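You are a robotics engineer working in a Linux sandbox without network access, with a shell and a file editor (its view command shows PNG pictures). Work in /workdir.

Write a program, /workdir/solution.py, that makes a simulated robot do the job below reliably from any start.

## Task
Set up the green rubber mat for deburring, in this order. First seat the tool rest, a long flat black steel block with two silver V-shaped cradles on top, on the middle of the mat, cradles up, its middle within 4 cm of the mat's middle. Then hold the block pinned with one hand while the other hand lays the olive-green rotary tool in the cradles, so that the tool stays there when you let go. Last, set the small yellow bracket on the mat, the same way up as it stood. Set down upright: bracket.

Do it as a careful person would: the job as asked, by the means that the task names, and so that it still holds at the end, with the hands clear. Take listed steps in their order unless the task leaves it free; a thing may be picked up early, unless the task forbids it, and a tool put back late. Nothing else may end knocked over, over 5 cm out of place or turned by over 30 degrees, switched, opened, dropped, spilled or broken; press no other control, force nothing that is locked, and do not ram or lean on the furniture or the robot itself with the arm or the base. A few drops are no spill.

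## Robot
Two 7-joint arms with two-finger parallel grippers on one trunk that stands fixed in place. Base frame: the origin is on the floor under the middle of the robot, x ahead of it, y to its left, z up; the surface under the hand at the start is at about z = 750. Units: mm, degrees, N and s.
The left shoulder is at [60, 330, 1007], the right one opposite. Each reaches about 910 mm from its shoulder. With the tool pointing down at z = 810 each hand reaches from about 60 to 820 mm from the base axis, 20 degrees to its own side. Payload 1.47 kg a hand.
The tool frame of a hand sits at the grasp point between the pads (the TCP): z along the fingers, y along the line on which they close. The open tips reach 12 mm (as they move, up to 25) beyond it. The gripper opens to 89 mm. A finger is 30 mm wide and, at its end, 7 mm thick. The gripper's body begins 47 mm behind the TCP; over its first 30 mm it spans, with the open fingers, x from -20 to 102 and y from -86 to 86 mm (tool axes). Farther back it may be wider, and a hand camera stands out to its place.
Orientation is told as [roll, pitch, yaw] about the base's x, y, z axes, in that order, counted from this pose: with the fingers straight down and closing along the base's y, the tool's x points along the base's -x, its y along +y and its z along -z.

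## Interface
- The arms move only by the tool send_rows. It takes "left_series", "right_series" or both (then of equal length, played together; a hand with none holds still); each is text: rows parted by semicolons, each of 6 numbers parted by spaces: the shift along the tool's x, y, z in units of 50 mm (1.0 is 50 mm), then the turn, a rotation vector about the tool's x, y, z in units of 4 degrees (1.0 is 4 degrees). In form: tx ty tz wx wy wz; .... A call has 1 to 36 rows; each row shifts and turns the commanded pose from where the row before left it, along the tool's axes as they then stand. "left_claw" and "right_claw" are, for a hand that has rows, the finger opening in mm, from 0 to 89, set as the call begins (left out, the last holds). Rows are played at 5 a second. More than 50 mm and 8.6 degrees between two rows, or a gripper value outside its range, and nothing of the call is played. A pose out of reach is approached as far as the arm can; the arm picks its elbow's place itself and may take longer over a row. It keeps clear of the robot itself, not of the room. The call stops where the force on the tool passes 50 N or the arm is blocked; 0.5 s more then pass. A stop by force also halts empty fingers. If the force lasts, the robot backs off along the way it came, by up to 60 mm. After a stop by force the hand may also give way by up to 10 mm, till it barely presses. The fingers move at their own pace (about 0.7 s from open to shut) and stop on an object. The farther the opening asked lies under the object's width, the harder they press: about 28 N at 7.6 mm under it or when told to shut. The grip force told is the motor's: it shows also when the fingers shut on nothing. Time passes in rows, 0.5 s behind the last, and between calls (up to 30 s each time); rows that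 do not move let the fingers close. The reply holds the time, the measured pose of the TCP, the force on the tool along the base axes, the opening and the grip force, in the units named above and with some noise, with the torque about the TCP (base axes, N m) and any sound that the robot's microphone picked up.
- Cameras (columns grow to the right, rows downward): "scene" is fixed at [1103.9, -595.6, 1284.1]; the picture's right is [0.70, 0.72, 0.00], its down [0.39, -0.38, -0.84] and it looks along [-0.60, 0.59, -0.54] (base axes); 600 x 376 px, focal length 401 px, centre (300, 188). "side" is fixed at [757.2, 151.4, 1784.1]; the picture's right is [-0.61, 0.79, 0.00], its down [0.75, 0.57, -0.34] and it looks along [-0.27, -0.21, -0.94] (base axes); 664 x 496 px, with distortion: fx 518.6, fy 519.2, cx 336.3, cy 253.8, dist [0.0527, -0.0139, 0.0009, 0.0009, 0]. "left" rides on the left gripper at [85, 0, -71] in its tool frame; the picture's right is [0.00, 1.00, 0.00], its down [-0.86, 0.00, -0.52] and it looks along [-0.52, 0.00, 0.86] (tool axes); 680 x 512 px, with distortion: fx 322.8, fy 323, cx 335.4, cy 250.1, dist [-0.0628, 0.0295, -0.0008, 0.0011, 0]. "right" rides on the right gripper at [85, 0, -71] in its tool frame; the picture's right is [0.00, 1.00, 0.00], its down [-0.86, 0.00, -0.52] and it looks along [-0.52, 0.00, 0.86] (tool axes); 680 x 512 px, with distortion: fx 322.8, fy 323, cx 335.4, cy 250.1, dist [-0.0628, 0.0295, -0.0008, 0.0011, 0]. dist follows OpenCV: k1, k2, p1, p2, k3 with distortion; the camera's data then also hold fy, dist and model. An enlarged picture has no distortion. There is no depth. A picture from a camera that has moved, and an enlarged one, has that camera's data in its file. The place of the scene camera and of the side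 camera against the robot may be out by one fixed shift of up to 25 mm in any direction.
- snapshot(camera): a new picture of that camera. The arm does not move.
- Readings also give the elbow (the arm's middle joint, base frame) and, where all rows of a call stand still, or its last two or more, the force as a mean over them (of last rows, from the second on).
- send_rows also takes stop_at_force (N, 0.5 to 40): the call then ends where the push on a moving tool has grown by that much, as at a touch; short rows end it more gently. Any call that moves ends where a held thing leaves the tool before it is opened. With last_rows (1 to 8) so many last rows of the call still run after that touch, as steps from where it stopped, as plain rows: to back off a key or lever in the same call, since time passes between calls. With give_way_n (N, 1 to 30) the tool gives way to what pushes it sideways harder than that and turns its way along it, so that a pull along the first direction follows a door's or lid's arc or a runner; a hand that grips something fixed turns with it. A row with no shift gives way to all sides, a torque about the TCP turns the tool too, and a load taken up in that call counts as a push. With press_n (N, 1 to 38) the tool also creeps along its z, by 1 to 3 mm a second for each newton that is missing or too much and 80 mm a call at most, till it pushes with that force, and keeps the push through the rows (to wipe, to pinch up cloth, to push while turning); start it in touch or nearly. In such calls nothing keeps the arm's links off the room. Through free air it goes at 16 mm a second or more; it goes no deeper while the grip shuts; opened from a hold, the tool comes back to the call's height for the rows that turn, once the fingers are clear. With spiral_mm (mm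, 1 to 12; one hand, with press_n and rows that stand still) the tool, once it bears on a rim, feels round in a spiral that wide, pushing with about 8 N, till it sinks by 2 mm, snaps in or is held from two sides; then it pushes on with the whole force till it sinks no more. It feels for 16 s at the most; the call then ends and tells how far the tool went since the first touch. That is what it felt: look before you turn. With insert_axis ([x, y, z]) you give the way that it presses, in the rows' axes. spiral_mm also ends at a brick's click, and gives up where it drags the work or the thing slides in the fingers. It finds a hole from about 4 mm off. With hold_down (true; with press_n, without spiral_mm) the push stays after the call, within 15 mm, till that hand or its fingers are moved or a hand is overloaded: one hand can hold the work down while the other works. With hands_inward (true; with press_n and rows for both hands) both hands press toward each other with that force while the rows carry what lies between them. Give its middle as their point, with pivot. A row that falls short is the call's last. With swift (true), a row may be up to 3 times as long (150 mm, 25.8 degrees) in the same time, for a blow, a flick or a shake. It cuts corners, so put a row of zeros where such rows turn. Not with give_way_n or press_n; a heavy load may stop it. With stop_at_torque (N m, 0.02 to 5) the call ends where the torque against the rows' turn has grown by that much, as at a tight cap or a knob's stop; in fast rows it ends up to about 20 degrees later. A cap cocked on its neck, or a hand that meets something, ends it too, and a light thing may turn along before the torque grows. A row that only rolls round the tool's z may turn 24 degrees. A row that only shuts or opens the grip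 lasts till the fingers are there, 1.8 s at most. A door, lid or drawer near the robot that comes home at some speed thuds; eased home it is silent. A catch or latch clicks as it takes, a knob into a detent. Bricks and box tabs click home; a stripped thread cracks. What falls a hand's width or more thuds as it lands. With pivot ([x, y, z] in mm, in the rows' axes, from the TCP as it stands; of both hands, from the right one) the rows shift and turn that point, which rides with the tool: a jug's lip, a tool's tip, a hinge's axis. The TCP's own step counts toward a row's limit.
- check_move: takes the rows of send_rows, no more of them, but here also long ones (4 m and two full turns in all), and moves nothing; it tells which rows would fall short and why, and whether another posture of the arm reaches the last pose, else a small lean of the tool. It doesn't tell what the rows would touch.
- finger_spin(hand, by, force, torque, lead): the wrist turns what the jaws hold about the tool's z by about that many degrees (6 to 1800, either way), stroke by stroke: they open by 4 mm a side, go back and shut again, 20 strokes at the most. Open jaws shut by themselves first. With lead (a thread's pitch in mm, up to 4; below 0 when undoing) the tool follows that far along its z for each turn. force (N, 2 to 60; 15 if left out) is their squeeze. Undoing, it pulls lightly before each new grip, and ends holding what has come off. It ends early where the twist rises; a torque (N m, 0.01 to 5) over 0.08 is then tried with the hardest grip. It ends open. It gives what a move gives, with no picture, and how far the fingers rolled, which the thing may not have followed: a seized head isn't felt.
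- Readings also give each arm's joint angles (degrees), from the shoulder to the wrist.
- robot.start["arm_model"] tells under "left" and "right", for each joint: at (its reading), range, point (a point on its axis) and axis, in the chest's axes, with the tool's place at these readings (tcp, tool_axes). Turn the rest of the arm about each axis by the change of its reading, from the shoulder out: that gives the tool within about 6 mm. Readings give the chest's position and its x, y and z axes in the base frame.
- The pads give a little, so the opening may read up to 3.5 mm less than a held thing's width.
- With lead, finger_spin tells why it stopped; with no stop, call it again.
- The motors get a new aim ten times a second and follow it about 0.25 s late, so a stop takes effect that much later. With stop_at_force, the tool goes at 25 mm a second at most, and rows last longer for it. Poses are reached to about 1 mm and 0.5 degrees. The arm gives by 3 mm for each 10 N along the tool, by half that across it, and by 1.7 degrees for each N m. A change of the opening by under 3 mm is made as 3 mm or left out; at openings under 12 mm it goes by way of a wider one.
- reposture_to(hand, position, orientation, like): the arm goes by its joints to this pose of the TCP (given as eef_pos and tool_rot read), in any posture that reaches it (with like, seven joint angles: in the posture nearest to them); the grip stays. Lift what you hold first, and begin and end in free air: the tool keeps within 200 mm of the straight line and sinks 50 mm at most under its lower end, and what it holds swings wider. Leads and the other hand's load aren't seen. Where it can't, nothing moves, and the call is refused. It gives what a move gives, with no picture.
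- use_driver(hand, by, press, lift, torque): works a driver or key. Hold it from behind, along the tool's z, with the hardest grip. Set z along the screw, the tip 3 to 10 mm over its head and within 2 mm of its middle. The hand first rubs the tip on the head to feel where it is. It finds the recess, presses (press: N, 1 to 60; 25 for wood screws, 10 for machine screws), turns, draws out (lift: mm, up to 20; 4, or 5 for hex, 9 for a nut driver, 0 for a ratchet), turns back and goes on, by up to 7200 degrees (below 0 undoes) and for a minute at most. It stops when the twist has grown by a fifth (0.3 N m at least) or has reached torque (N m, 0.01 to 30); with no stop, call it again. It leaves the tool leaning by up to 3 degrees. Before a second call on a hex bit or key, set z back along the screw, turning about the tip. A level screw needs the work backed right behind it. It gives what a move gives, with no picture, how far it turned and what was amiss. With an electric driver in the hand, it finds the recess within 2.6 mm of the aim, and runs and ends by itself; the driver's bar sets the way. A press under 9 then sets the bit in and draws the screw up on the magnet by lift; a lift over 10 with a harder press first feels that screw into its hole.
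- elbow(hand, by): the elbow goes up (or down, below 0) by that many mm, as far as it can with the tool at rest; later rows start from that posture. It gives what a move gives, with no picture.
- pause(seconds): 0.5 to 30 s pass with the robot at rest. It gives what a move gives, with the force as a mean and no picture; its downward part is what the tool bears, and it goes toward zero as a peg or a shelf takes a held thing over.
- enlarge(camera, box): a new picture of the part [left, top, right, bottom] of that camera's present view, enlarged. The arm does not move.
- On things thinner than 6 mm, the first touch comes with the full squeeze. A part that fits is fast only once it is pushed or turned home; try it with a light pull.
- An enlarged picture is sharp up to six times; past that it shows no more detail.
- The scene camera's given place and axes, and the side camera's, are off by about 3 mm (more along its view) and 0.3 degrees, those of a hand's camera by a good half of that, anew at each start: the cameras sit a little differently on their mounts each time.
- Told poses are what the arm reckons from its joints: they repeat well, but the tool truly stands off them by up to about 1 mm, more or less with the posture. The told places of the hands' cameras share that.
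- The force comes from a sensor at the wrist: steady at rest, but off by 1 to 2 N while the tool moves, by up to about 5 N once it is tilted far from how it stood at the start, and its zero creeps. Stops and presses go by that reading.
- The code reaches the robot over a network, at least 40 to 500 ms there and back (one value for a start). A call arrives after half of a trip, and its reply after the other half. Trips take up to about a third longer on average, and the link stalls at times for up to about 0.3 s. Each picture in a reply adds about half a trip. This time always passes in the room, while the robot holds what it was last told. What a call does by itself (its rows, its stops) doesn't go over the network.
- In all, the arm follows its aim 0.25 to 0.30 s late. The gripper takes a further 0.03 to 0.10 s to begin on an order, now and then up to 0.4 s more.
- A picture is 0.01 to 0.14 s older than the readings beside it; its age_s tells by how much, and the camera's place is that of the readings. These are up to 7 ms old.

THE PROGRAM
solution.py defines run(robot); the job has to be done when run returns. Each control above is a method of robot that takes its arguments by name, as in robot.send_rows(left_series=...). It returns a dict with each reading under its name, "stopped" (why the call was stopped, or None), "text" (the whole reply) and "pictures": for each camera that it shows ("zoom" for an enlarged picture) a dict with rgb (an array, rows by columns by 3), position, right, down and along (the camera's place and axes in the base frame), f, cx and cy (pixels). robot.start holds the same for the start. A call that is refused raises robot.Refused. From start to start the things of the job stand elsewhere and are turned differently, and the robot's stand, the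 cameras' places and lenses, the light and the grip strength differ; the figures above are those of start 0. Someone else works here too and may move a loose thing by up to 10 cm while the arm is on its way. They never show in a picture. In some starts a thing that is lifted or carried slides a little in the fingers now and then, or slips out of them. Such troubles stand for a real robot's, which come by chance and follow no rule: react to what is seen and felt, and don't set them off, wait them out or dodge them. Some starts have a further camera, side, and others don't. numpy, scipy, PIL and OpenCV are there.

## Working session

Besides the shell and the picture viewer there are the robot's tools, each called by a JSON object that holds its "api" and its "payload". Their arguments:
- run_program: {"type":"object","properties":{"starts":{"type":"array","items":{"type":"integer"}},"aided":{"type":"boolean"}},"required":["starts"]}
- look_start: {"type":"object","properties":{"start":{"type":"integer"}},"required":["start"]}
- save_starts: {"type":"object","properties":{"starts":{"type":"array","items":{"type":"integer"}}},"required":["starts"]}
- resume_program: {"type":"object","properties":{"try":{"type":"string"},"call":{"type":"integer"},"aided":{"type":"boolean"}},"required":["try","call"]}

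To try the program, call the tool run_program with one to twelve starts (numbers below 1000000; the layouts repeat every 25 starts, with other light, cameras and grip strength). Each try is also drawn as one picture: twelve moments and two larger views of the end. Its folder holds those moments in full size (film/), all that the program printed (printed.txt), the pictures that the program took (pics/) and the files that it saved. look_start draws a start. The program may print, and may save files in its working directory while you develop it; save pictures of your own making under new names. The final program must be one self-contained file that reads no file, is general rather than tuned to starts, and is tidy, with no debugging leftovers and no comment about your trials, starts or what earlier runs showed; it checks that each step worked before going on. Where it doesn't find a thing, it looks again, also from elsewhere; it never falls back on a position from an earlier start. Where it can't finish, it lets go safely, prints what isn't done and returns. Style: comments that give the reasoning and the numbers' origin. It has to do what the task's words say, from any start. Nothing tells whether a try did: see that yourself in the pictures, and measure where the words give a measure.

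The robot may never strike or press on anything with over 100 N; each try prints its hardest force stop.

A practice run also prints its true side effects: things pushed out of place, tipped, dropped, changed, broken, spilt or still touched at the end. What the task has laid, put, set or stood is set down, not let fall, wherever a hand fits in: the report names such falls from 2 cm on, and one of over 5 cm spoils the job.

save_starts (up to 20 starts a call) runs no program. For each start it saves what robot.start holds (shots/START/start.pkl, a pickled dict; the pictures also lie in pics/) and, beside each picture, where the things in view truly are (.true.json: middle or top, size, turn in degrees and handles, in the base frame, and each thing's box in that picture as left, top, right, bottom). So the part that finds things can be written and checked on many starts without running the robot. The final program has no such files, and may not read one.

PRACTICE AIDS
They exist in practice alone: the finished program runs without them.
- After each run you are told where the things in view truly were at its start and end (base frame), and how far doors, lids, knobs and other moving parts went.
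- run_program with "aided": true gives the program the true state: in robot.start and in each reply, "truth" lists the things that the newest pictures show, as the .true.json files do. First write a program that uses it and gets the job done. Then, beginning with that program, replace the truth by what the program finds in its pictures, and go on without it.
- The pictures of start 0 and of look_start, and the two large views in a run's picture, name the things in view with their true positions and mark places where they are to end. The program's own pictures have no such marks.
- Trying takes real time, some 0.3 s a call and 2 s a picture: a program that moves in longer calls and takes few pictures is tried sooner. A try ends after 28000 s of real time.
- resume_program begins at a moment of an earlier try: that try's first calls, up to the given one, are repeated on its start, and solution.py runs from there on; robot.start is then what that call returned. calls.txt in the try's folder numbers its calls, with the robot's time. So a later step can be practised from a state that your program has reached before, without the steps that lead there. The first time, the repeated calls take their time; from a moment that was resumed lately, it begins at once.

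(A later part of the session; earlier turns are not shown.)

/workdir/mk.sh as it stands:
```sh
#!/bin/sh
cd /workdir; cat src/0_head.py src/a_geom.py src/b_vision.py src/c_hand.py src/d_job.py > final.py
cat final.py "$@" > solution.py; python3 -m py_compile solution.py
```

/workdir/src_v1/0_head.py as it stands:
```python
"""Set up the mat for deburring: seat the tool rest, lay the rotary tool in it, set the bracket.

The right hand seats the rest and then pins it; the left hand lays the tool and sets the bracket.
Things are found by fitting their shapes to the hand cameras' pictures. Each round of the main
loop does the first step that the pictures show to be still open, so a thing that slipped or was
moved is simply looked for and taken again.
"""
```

```bash
cd /workdir && cat lg.sh; ls; cat src/z_dev.py; sh lg.sh 027_start4
```

```text
#!/bin/sh
# compact log: lg.sh run_dir [first_line last_line]
sed -E 's/ E \[[^]]*\]//; s/ J \[[^]]*\]//; s/ rows[0-9]+//; s/ +/ /g; s/\[ /[/g; s/ \]/]/g; s/ t=-1.0//; s/ truetilt/ tt/; s/'"'"'//g; s/ [0-9.]+s$//' /workdir/runs/$1/log.txt | sed -n "${2:-1},${3:-999}p" | cut -c1-${4:-170}
__pycache__
c1.py
c2.py
c3.py
c4.py
c5.py
c6.py
c7.py
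c8.py
dev.py
ed.py
ev.py
ex1.py
ex2.py
ex3.py
ex4.py
ex5.py
final.py
g.py
good_v1.py
lg.sh
lib0.py
lib1.py
mk.sh
montage.py
off.py
pics
plan.py
rep.sh
res.pkl
runs
shots
sim.py
sim2.py
sim3.py
solution.py
src
src_v1
start0
stats.py
t1.py
tip1.pkl
tip1.py
tools_truth.py
tri.py
v


# ---- development harness (not part of the final program)
import builtins, pickle, time, traceback
np.set_printoptions(suppress=True, precision=1, linewidth=170)
_LOG = open('log.txt', 'w'); _PICS = []; _S = {}
def log(*a): builtins.print(*a, file=_LOG, flush=True)
def print(*a):
    t = ' '.join(map(str, a)); log('PRINT', t)
    if t != _S.get('last') and not t.startswith('Done'): builtins.print(t[:70])
    _S['last'] = t
def _tp(thing):
    n = {'mat': 'green craft mat', 'tool rest': 'iron rest', 'rotary tool': 'rotary tool', 'bracket': 'rough bracket'}[thing.name]
    t = [t for t in _S.get('truth') or [] if t['name'] == n and 'centre' in t]
    if not t: return None
    t = t[0]; c = t['centre']
    if thing is MAT: return np.array([c[0], c[1], 750, t['yaw'] + (90 if t['size'][0] > 400 else 0), 0.])
    if thing is REST: return np.array([c[0], c[1], c[2] - 24, t['yaw'] + 90, t['tilt']])
    if thing is TOOL: return moved(np.array([*c, t['yaw'] + 90, t['tilt']]), 11)
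    return np.array([c[0], c[1], c[2] - 21, t['yaw'], t['tilt']])
class _Proxy:
    def __init__(s, r): s._r = r; s.start = r.start; s.Refused = r.Refused; s.n = 0; _S['truth'] = r.start.get('truth')
    def __getattr__(s, name):
        def call(**k):
            o = getattr(s._r, name)(**k); s.n += 1
            if name == 'snapshot':
                _S['truth'] = o.get('truth'); p = dict(o['pictures'][k['camera']]); p['truth'] = o.get('truth'); p['cam'] = k['camera']; p['call'] = s.n
                R_ = _S['job'].readings; p['keys'] = list(o); p['hands'] = {h: (R_[h + '_eef_pos'], R_[h + '_tool_rot'], R_[h + '_grip_width']) for h in ('left', 'right')}
                p['at'] = {t.name: q.copy() for t, q in _S['job'].at.items()}
                p['rgb'] = cv2.imencode('.png', p['rgb'])[1]; _PICS.append(p); log('  #%d pic%d %s t=%.1f' % (s.n, len(_PICS) - 1, k['camera'], o.get('t', -1)))
            elif name == 'reposture_to': log('  #%d REPOSTURE' % s.n, k['hand'], o['t'], o[k['hand'] + '_joint angles'], o['stopped'])
            elif name == 'send_rows':
                h = 'left' if 'left_series' in k else 'right'; g = lambda n: np.array(o[h + '_' + n])
                log('  #%d %s t=%.1f rows%d' % (s.n, h[0].upper(), o['t'], k[h + '_series'].count(';') + 1), g('eef_pos'), g('tool_rot'), 'F', g('wrist_force'), 'w', g('grip_width'), g('gripper_force'),
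                    'E', g('elbow').round().astype(int).tolist(), 'J', g('joint angles').round().astype(int).tolist(), 'TOUCH' if 'as much as' in (o['stopped'] or '') and 'arm' not in o['stopped'] else o['text'].split('chest axes')[1].split(']]')[1].strip()[:200].replace('\n', ' '))
            return o
        return call
def _wrap(name):
    f = getattr(Job, name)
    def g(self, *a, **k):
        _S['job'] = self; t0 = time.process_time()
        if name in ('right_bracket', 'seat_rest', 'lay_tool', 'set_bracket', 'pin', 'shift_tool', 'overview', 'survey'): log(name.upper())
        if name == 'take': log(' TAKE', a[1].name, tuple(a[2]))
        r = f(self, *a, **k); dt = time.process_time() - t0
        if name == 'laying_pose': log('   LAYING', r, 'hand', self.left.pose, 'true slide', _tp(TOOL) is not None and np.r_[local(_tp(TOOL)[:3], held_by(self.left.pose, a[0])), _tp(TOOL)[4]])
        if name == 'recognise':
            th = a[1]; tp = _tp(th)
            e = '' if r is None or tp is None else ('err', np.r_[local(r[:3], np.r_[tp[:4], 0]), wrap(r[3] - tp[3])], 'truetilt', tp[4])
            ra = {k: round(float(v), 2) for k, v in a[0].rate(self.shape[th], r if r is not None else tp).items() if k != 'any'} if name == 'recognise' and (r is not None or tp is not None) else ''
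            log('   SEE', th.name, *(['fallen' if self.shape[th] is not th else 'stands', self.bracket_is_on, 'truez', tp is not None and tp[2] + 21] if th is BRACKET else []), r, *e, ra, '%.1fs' % dt); _PICS and _PICS[-1].setdefault('fits', []).append((th.name, r))
        if name == 'route' and (r is None or len(r) > 1 or dt > 1): log('   ROUTE', r, '%.1fs' % dt)
        if name == 'choose' and (r is None or dt > 1): log('   CHOOSE', r, '%.1fs' % dt)
        return r
    setattr(Job, name, g)
for _n in ('right_bracket', 'seat_rest', 'lay_tool', 'set_bracket', 'pin', 'shift_tool', 'overview', 'survey', 'take', 'recognise', 'laying_pose', 'route', 'choose'): _wrap(_n)
_run = run
_adv = Job.advance
def _a(self):
    _S['n'] = _S.get('n', 0) + 1
    if _S['n'] > 22: raise RuntimeError('too many rounds')
    return _adv(self)
Job.advance = _a
def run(robot):
    try: _run(_Proxy(robot))
    except Exception: log(traceback.format_exc()); builtins.print('EXCEPTION', traceback.format_exc()[-90:])
    finally:
        m = _S['job'].map
        pickle.dump(dict(pics=_PICS, map=m and vars(m), bench=_S['job'].bench_colours), open('pics.pkl', 'wb'))
SURVEY
 SEE mat [541.8 -28.1 750. -0.3 0.] err [-3.2 -0.1 0. -0.3] tt 0.0 {in sight: 0.92, teal: 0.95, ring: 1.0}
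 #1 R t=1.7 [271.4 -197.9 1049.5] [-0.1 -0.5 7.] F [-0.2 -0.1 0.1] w 88.9 0.0 
 #2 pic0 right
 SEE tool rest [287.5 -123.4 750. 260.6 0.] err [2.3 0.9 0. 0.6] tt 0.0 {in sight: 1.0, black: 0.85, steel: 0.93, silver: 0.64, ring: 1.0}
 SEE mat [544.7 -28.7 750. 0.1 0.] err [-0.3 -0.7 0. 0.1] tt 0.0 {in sight: 0.8, teal: 0.91, ring: 0.99}
 #3 L t=4.1 [275. 191.3 1049.5] [0.1 -0.3 -7.6] F [0.2 0. -0.4] w 88.9 0.0 
 #4 pic1 left
 SEE rotary tool [317.1 92.2 768.5 0. 0.] err [-1.9 2.2 -0.5 0.] tt 1.0 {in sight: 1.0, pink: 0.84, black: 0.93, olive: 0.82, switch: 0.43, ring: 0.99}
 SEE bracket stands foot truez 771.0 [257.1 263.6 750. 31.1 0.] err [-0.8 2.4 0. 0.1] tt 0.0 {in sight: 1.0, yellow: 0.98, ring: 1.0}
 SEE mat [541.9 -28.6 750. -0.3 0.] err [-3.1 -0.6 0. -0.3] tt 0.0 {in sight: 0.75, teal: 0.95, ring: 1.0}
SEAT_REST
 #5 R t=8.3 [390. -229.4 1029.9] [-0.2 0.3 -73.] F [-0.1 -0.1 0.1] w 88.9 0.1 
 #6 L t=11.6 [390.8 302.1 1029.6] [0.2 -0.1 85.] F [0. -0.4 0.2] w 88.9 0.0 
 #7 R t=13.5 [287.7 -123.2 828.4] [0. -0.3 -99.8] F [0.4 0. 0.2] w 80.1 0.0 
 #8 pic2 right
 SEE tool rest None {in sight: 0.68, black: 0.88, steel: 0.88, silver: 0.74, ring: 0.6}
 #9 R t=16.5 [274.5 -135.7 919.] [0.1 25.1 -137.7] F [-0.1 0.3 0.5] w 88.9 0.0 
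 #10 pic3 right
 SEE tool rest [300.9 -58. 750. 260.4 0.] err [-0.5 2.9 0. 0.4] tt 0.0 {in sight: 1.0, black: 0.93, steel: 0.99, silver: 0.58, ring: 1.0}
 #11 R t=19.6 [301.2 -57.5 829.7] [0. 0.1 -99.4] F [0.1 0. 0.1] w 80.1 0.0 
 #12 pic4 right
 SEE tool rest [299.5 -58.6 750. 259.8 0.] err [0.3 1.6 0. -0.2] tt 0.0 {in sight: 1.0, black: 0.91, steel: 0.88, silver: 0.74, ring: 0.98}
 TAKE tool rest (0, 0.3, 180, 0, 80, 60, 0)
 #13 R t=21.2 [299.9 -58.8 829.7] [0. 0.1 -100.2] F [-0.2 0.2 0.3] w 80.1 0.1 
 #14 R t=24.7 [299.8 -59. 766.2] [0. 0. -100.2] F [-0.2 0.3 0.3] w 80.8 0.0 TOUCH
 #15 R t=25.6 [299.2 -59.2 771.4] [-0.1 -0.1 -100.2] F [0. 0. 0.1] w 79.4 0.0 
 #16 R t=27.4 [298.9 -59.2 771.5] [-0.1 -0.1 -100.1] F [-0.6 -0.5 1.] w 59.8 28.3 
 #17 R t=28.4 [299.2 -59.3 787.8] [-0.1 -0.2 -100.1] F [0.4 0. -5.3] w 59.8 28.1 
 #18 R t=31.5 [542.3 -28.3 790.4] [0.3 0. -68.2] F [-0.2 0.1 0.2] w 0.0 21.0 stopped in row 10 (right hand): the held thing left the tool; the commanded pose is now the m
PRINT Setback: stopped in row 10 (right hand): the held thing left the tool; the commanded pose is now the measured one
 #20 R t=34.3 [542.5 -28.3 848.9] [0. 0.2 -68.2] F [0.1 0.2 0.1] w 0.0 21.7 
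 #21 pic5 right
 SEE tool rest [535.1 -28.5 752. -69. 0.] err [0.8 0.8 0. -0.] tt 0.0 {in sight: 0.72, black: 0.89, steel: 0.78, silver: 0.59, ring: 0.96}
LAY_TOOL
PIN
 #22 R t=41.4 [543.3 -138.2 857.8] [-0.2 -29.9 89.1] F [0.1 0.7 1.] w 0.0 21.5 
 #23 R t=42.7 [562. -97.8 800.2] [0.4 -29.7 88.9] F [0.1 0.4 0.9] w 0.0 21.0 
 #24 R t=44.2 [562.5 -97.8 788.7] [-0.1 -29.8 89.1] F [0.2 0.7 0.8] w 0.0 21.6 TOUCH
 #25 R t=45.8 [562.6 -97.7 788.6] [-0.1 -29.9 89.1] F [-5.7 -2. 13.4] w 0.0 22.5 
OVERVIEW
 #26 L t=48.3 [351.2 101.3 1009.3] [-0.1 30.1 145.2] F [-1.4 -0.4 1.] w 88.9 0.1 
 #27 pic6 left
 SEE mat [545.9 -29.8 750. -0.2 0.] err [0.9 -1.8 0. -0.2] tt 0.0 {in sight: 0.7, teal: 0.84, ring: 1.0}
 #28 L t=50.6 [515.7 18.6 892.7] [0.5 30.1 111.] F [-1.9 0.6 0.8] w 88.9 0.0 
 #29 pic7 left
 SEE tool rest [532.7 -30. 752. 290.7 0.] err [1.4 -1.9 0. -0.3] tt 0.0 {in sight: 0.9, black: 0.91, steel: 0.98, silver: 0.62, ring: 0.98}
LAY_TOOL
 #30 L t=54.1 [306.7 93. 839.1] [-0.3 30.3 179.7] F [-0.5 -0.7 0.7] w 59.8 0.0 
 #31 pic8 left
 SEE rotary tool [320.4 90.6 768.5 -0.5 0.] err [1.4 0.6 -0.5 -0.5] tt 1.0 {in sight: 0.98, pink: 0.59, black: 0.87, olive: 0.87, switch: 0.84, ring: 0.96}
 TAKE rotary tool (-3, -16, 0, 30, 60, 36, 0)
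 #32 L t=55.6 [310.9 90.1 839.5] [0.3 29.8 179.8] F [-0.6 -0.8 0.4] w 59.8 0.1 
 #33 L t=58.6 [310.6 90.4 780.4] [-0.3 29.7 179.6] F [-0.6 -0.9 0.3] w 59.8 0.1 
 #34 L t=60.4 [310.3 90.6 780.7] [-0.2 29.7 179.6] F [-2. 0.3 1.4] w 36.0 27.4 
 #35 L t=61.5 [310.9 91.3 796.7] [-0.2 29.7 179.6] F [-1. -0.7 -2.3] w 36.0 27.9 
 #36 L t=64.2 [428.3 -51.1 799.6] [0. 30.4 110.7] F [-1.5 -0.3 -1.8] w 36.0 27.6 
 #37 pic9 left
 LAYING [527.8 -12.3 824. 290.7 30.4] hand [428.3 -51.1 799.6 -69.3 30.4] true slide [-2.6 0.9 -0.1 2.]
 #38 L t=66.4 [528.1 -11.8 847.5] [-0.1 30.2 110.8] F [-1.7 0.6 -2.1] w 36.0 28.3 
 #39 pic10 left
 LAYING [527.8 -14. 829.5 290.7 26.9] hand [528.1 -11.8 847.5 -69.2 30.2] true slide [-3.2 1.3 -7. 6.]
 #40 L t=67.8 [528. -13.6 849.3] [-0.1 26.8 110.4] F [-1.3 0.7 -2.4] w 36.0 27.7 
 #41 L t=69.5 [528.2 -13.7 831.6] [-0.2 26.7 110.3] F [-0.1 1.2 -1.1] w 36.0 28.3 TOUCH
 #42 L t=70.9 [528.6 -14.8 832.8] [-0.2 26.8 110.6] F [1.6 0.6 2.] w 40.9 4.0 
 #43 L t=72.0 [527.5 -14.7 831.5] [-0.2 26.8 110.6] F [-1.6 0.3 0.6] w 63.7 0.1 
 #44 L t=73.2 [527.2 -14.5 890.] [0.4 26.7 110.8] F [-1.3 0.4 0.1] w 63.7 0.1 
 #45 pic11 left
 SEE rotary tool [529.7 -21.5 808.5 289.5 0.9] err [1.8 -4.2 -2.5 -1.5] tt 13.0 {in sight: 0.96, pink: 0.8, black: 0.73, olive: 0.55, switch: 0.55, ring: 0.88}
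 #46 R t=75.7 [543.2 -136.6 853.3] [0.3 -29.9 88.9] F [0.1 1. 0.7] w 0.0 22.1 
 #47 R t=76.5 [544.6 -137.6 857.8] [-0.2 -29.9 89.2] F [0.2 0.9 0.5] w 0.0 21.0 
 #48 R t=78.3 [391.3 -230.5 1030.5] [-0.1 -0.1 107.] F [0.3 0.6 0.1] w 0.0 21.6 
 #49 pic12 left
 SEE rotary tool [529.2 -20.6 804.9 291.3 3.9] err [1.3 -0.4 0.9 -0.7] tt 50.0 {in sight: 1.0, pink: 0.7, black: 0.77, olive: 0.7, ring: 0.91}
 #50 L t=82.1 [390.5 300.4 1028.3] [-0.3 0.3 110.7] F [0.1 -0.3 -0.7] w 63.7 0.0 
 #51 REPOSTURE left 88.4 [104.1, -81.5, -48.0, 127.4, -55.1, 115.7, -6.4] None
 #52 L t=91.0 [258.1 264.2 832.9] [0. 0.1 121.] F [0. 0. -0.3] w 63.7 0.1 
 #53 pic13 left
 SEE bracket stands foot truez 771.0 [260.2 260.9 750. 31.5 0.] err [0.5 -1.6 0. 0.5] tt 0.0 {in sight: 1.0, yellow: 0.92, ring: 0.99}
 TAKE bracket (0, 1, -90, 0, 64, 42, 3)
 #54 L t=94.2 [259.6 260.7 831.9] [0. 0.1 121.5] F [0.2 0.2 -0.1] w 63.7 0.1 
 #55 L t=97.1 [259.3 260.4 774.7] [0.1 0.1 121.5] F [-0.1 0. 0.] w 63.7 0.1 
 #56 L t=98.7 [259.2 260.3 774.9] [0. 0.1 121.5] F [-0.2 -0.1 0.] w 44.8 28.0 
 #57 L t=99.8 [259. 260.2 790.6] [0. 0.1 121.5] F [0.3 -0.2 -0.5] w 44.8 27.7 
 #58 L t=102.1 [416. 140.3 792.4] [-0.1 -0.4 160.] F [0.3 0.3 -0.3] w 44.8 27.8 
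TIP side Grip(x=0, tip_height=1, turn=-90, lean=0, opening=64, width=42, leeway=3)
 #59 L t=104.7 [415.5 140.9 792.1] [-0.1 64.2 160.] F [-2.5 -0.1 0.1] w 44.8 27.8 
 #60 L t=105.5 [416.6 139.8 782.8] [0.1 64.1 160.2] F [-2.7 -0.5 0.2] w 44.8 27.3 
 #61 L t=107.0 [416.9 140. 783.] [0. 64.1 160.2] F [-2.5 -0.5 0.5] w 47.9 0.2 
 #62 L t=108.2 [416.9 140. 783.] [0. 64.1 160.2] F [-2.5 -0.5 0.2] w 80.1 0.1 
 #63 L t=109.2 [416.9 140.3 842.4] [-0.2 64. 160.] F [-2.8 -0.8 0.1] w 80.1 0.1 
 #64 pic14 left
 SEE bracket fallen foot truez 767.0 [411.2 142.4 752. 161.4 0.] err [-1.1 -1.6 6. 89.4] tt 90.0 {in sight: 1.0, yellow: 0.97, ring: 0.99}
TIPPED [411.2 142.4 752. 161.4 0.]
 #65 L t=112.0 [416.7 139.8 842.5] [-0.1 64.1 159.7] F [-2.7 -0.6 0.1] w 0.0 22.2 
 #66 L t=114.4 [416.5 139.7 842.8] [0.4 0.1 160.1] F [0.4 -0.2 -0.1] w 0.0 23.1 
PRINT Setback: test tip side
 #67 pic15 left
 SEE bracket fallen None truez 767.0 [410.9 142.6 752. 521.3 0.] err [-1.1 -1.3 6. 89.3] tt 90.0 {in sight: 0.96, yellow: 0.9, ring: 1.0}
SET_BRACKET
RIGHT_BRACKET
 CHOOSE None
 #68 L t=118.1 [390.9 299.9 1030.4] [-0.2 -0.1 159.7] F [0.1 0. -0.2] w 0.0 22.3 
 #69 REPOSTURE left 120.0 [28.6, -30.5, -18.5, 133.2, -9.8, 76.3, -5.6] None
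 #70 L t=121.9 [421.1 139.6 835.8] [0.1 -0.1 161.6] F [0.2 -0.2 0.] w 64.0 0.1 
 #71 pic16 left
 SEE bracket fallen None truez 767.0 [410.5 142.9 752. 161.4 0.] err [-0.9 -0.9 6. 89.4] tt 90.0 {in sight: 1.0, yellow: 0.88, ring: 1.0}
 TAKE bracket (-10, 2, 180, 0, 64, 42, 3)
 #72 L t=125.5 [419.6 139.4 835.5] [0.2 0. 161.1] F [0.3 -0.1 -0.4] w 64.0 0.0 
 #73 L t=128.5 [419.7 139.2 777.2] [0. 0.3 161.1] F [-0.2 -0.1 0.] w 64.0 0.1 
 #74 L t=130.3 [419.7 139.2 777.1] [-0.1 0.3 161.1] F [-0.2 0. 0.1] w 44.8 28.2 
 #75 L t=131.4 [419.5 139.5 792.9] [-0.1 0.3 161.1] F [0.6 -0.1 -0.5] w 44.8 27.6 
 #76 L t=134.5 [417.2 150.3 792.7] [0.2 0.1 75.2] F [0.2 -0.1 -0.3] w 45.1 27.7 
 #77 L t=135.5 [417.5 150.1 792.8] [0.2 0.1 75.3] F [0.1 -0.1 -0.2] w 45.1 28.1 TOUCH
 #78 L t=136.5 [417.4 150.1 792.7] [0.1 0.1 75.3] F [-0.2 0.4 0.7] w 45.1 27.8 TOUCH
 #79 L t=137.9 [417.4 150.2 792.7] [0.2 0.1 75.3] F [0. 0.1 -0.3] w 49.3 0.1 
 #80 L t=138.9 [417.4 150.1 792.7] [0.2 0.1 75.3] F [0.1 0. -0.2] w 73.1 0.1 
 #81 L t=140.2 [417. 150.4 850.5] [-0.1 0.1 75.3] F [-0.1 0. -0.4] w 73.1 0.1 
 #82 pic17 left
 SEE bracket fallen None truez 767.0 [418. 157. 752. 434.7 0.] err [-2.4 -2.7 6. 89.7] tt 90.0 {in sight: 1.0, yellow: 0.91, ring: 1.0}
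SET_BRACKET
RIGHT_BRACKET
 #83 L t=147.5 [418.6 156.8 840.5] [-0.3 -34.9 -105.2] F [-1.3 1. 0.] w 64.0 0.0 
 #84 pic18 left
 SEE bracket fallen None truez 767.0 [420. 160.1 752. 432.6 0.] err [-1.3 0.8 6. 87.6] tt 90.0 {in sight: 1.0, yellow: 0.87, ring: 1.0}
 TAKE bracket (-9, 2, 0, -35, 64, 42, 3)
 #85 L t=149.5 [419.6 159.2 840.3] [0.1 -35.2 -107.3] F [-1.5 0.8 -0.3] w 64.0 0.0 
 #86 L t=152.5 [420.3 159.1 781.6] [0. -35.3 -107.3] F [-1.6 1. 0.1] w 64.0 0.1 
 #87 L t=154.3 [420.3 159.1 781.8] [0. -35.3 -107.3] F [-1.6 1.2 0.2] w 45.5 27.9 
 #88 L t=155.3 [419.7 158.9 798.2] [0.1 -35.2 -107.4] F [-1.6 0.9 -0.2] w 45.5 27.2 
 #89 L t=160.9 [392.5 173.7 788.2] [-0.6 55.1 152.7] F [-2.5 -0.3 0.4] w 45.1 26.9 
 #90 L t=162.3 [393.3 174.2 776.9] [-0.2 55.4 152.9] F [-2.4 -0.5 1.1] w 45.1 27.1 TOUCH
 #91 L t=163.4 [393.2 174.3 776.8] [0. 55.5 153.] F [-3.1 0. 1.2] w 45.1 26.9 TOUCH
 #92 L t=164.4 [393.3 174. 777.] [0. 55.1 152.9] F [-2.7 -0.5 0.4] w 49.3 0.0 
 #93 L t=165.7 [393.4 173.9 777.1] [0. 55.1 152.9] F [-2.8 -0.6 0.3] w 73.1 0.1 
 #94 L t=166.9 [393.1 174.1 835.2] [-0.2 55.1 152.7] F [-2.8 -0.3 0.3] w 73.1 0.2 
 #95 pic19 left
 SEE bracket stands None truez 773.0 [407.1 166.6 752. 242.9 0.] err [1.7 -0.2 0. 0.9] tt 0.0 {in sight: 1.0, yellow: 0.98, ring: 0.97}
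SET_BRACKET
RIGHT_BRACKET
 #96 L t=170.5 [407.7 166.5 834.7] [0. 0.1 152.8] F [0.1 -0.3 -0.3] w 64.0 0.1 
 #97 pic20 left
 SEE bracket stands None truez 773.0 [408. 166.1 752. 241.1 0.] err [1.6 0.9 0. -0.9] tt 0.0 {in sight: 1.0, yellow: 0.9, ring: 1.0}
 TAKE bracket (0, 1, 90, 0, 64, 42, 3)
 #98 L t=172.4 [407.9 166.4 833.5] [0.3 -0.2 151.3] F [0.2 -0.1 -0.4] w 64.0 0.0 
 #99 L t=175.3 [407.1 165.8 776.5] [-0.3 -0.2 151.3] F [-0.1 -0.2 -0.1] w 64.0 0.2 
 #100 L t=176.9 [407.4 165.6 776.7] [-0.4 -0.2 151.3] F [0.4 -0.4 -0.2] w 44.8 27.6 
 #101 L t=177.9 [407.6 165.9 792.7] [0.4 -0.3 151.3] F [0. -0.1 -0.4] w 44.8 28.0 
 #102 L t=178.8 [420.3 160.2 792.9] [0. 0.1 152.8] F [0.4 -0.1 -0.3] w 44.8 27.6 
 #103 L t=180.4 [420.1 159.9 776.9] [0. 0.1 152.7] F [-1.1 0.3 3.8] w 44.8 27.9 TOUCH
 #104 L t=181.8 [420.1 159.9 776.9] [0. 0.1 152.8] F [-0.1 -0.2 0.1] w 49.3 0.0 
 #105 L t=183.0 [420.1 160.6 776.8] [0. 0.2 152.7] F [0. -0.2 0.] w 73.1 0.1 
 #106 L t=184.2 [420. 159.9 834.8] [0. 0.2 152.8] F [0.2 -0.3 -0.3] w 73.1 0.0 
 #107 pic21 left
 SEE bracket stands None truez 773.0 [420.3 159.4 752. 241.7 0.] err [1.3 1. 0. -1.3] tt 0.0 {in sight: 1.0, yellow: 0.9, ring: 1.0}
OVERVIEW
 #108 L t=187.1 [355.3 99.7 1009.3] [-0.4 30.1 144.8] F [-1.2 0.2 0.6] w 88.9 0.0 
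 #109 pic22 left
 SEE mat [546.5 -29.1 750. -0.3 0.] err [0.5 -1.1 0. -0.3] tt 0.0 {in sight: 0.63, teal: 0.97, ring: 1.0}
PRINT Done: the rest is seated, the tool lies in its cradles and the bracket stands on the mat.
```

```bash
cd /workdir && sh mk.sh && cmp final.py solution.py && md5sum solution.py && wc -l solution.py && python3 -m pyflakes solution.py 2>/dev/null; grep -n -i -E "truth|open\(|pickle|start [0-9]" solution.py; cp solution.py good_v2.py; rm -rf src_v2; cp -r src src_v2
```

```text
56ddccd67ab96689c591d9b0fc4a600d  solution.py
1210 solution.py
```

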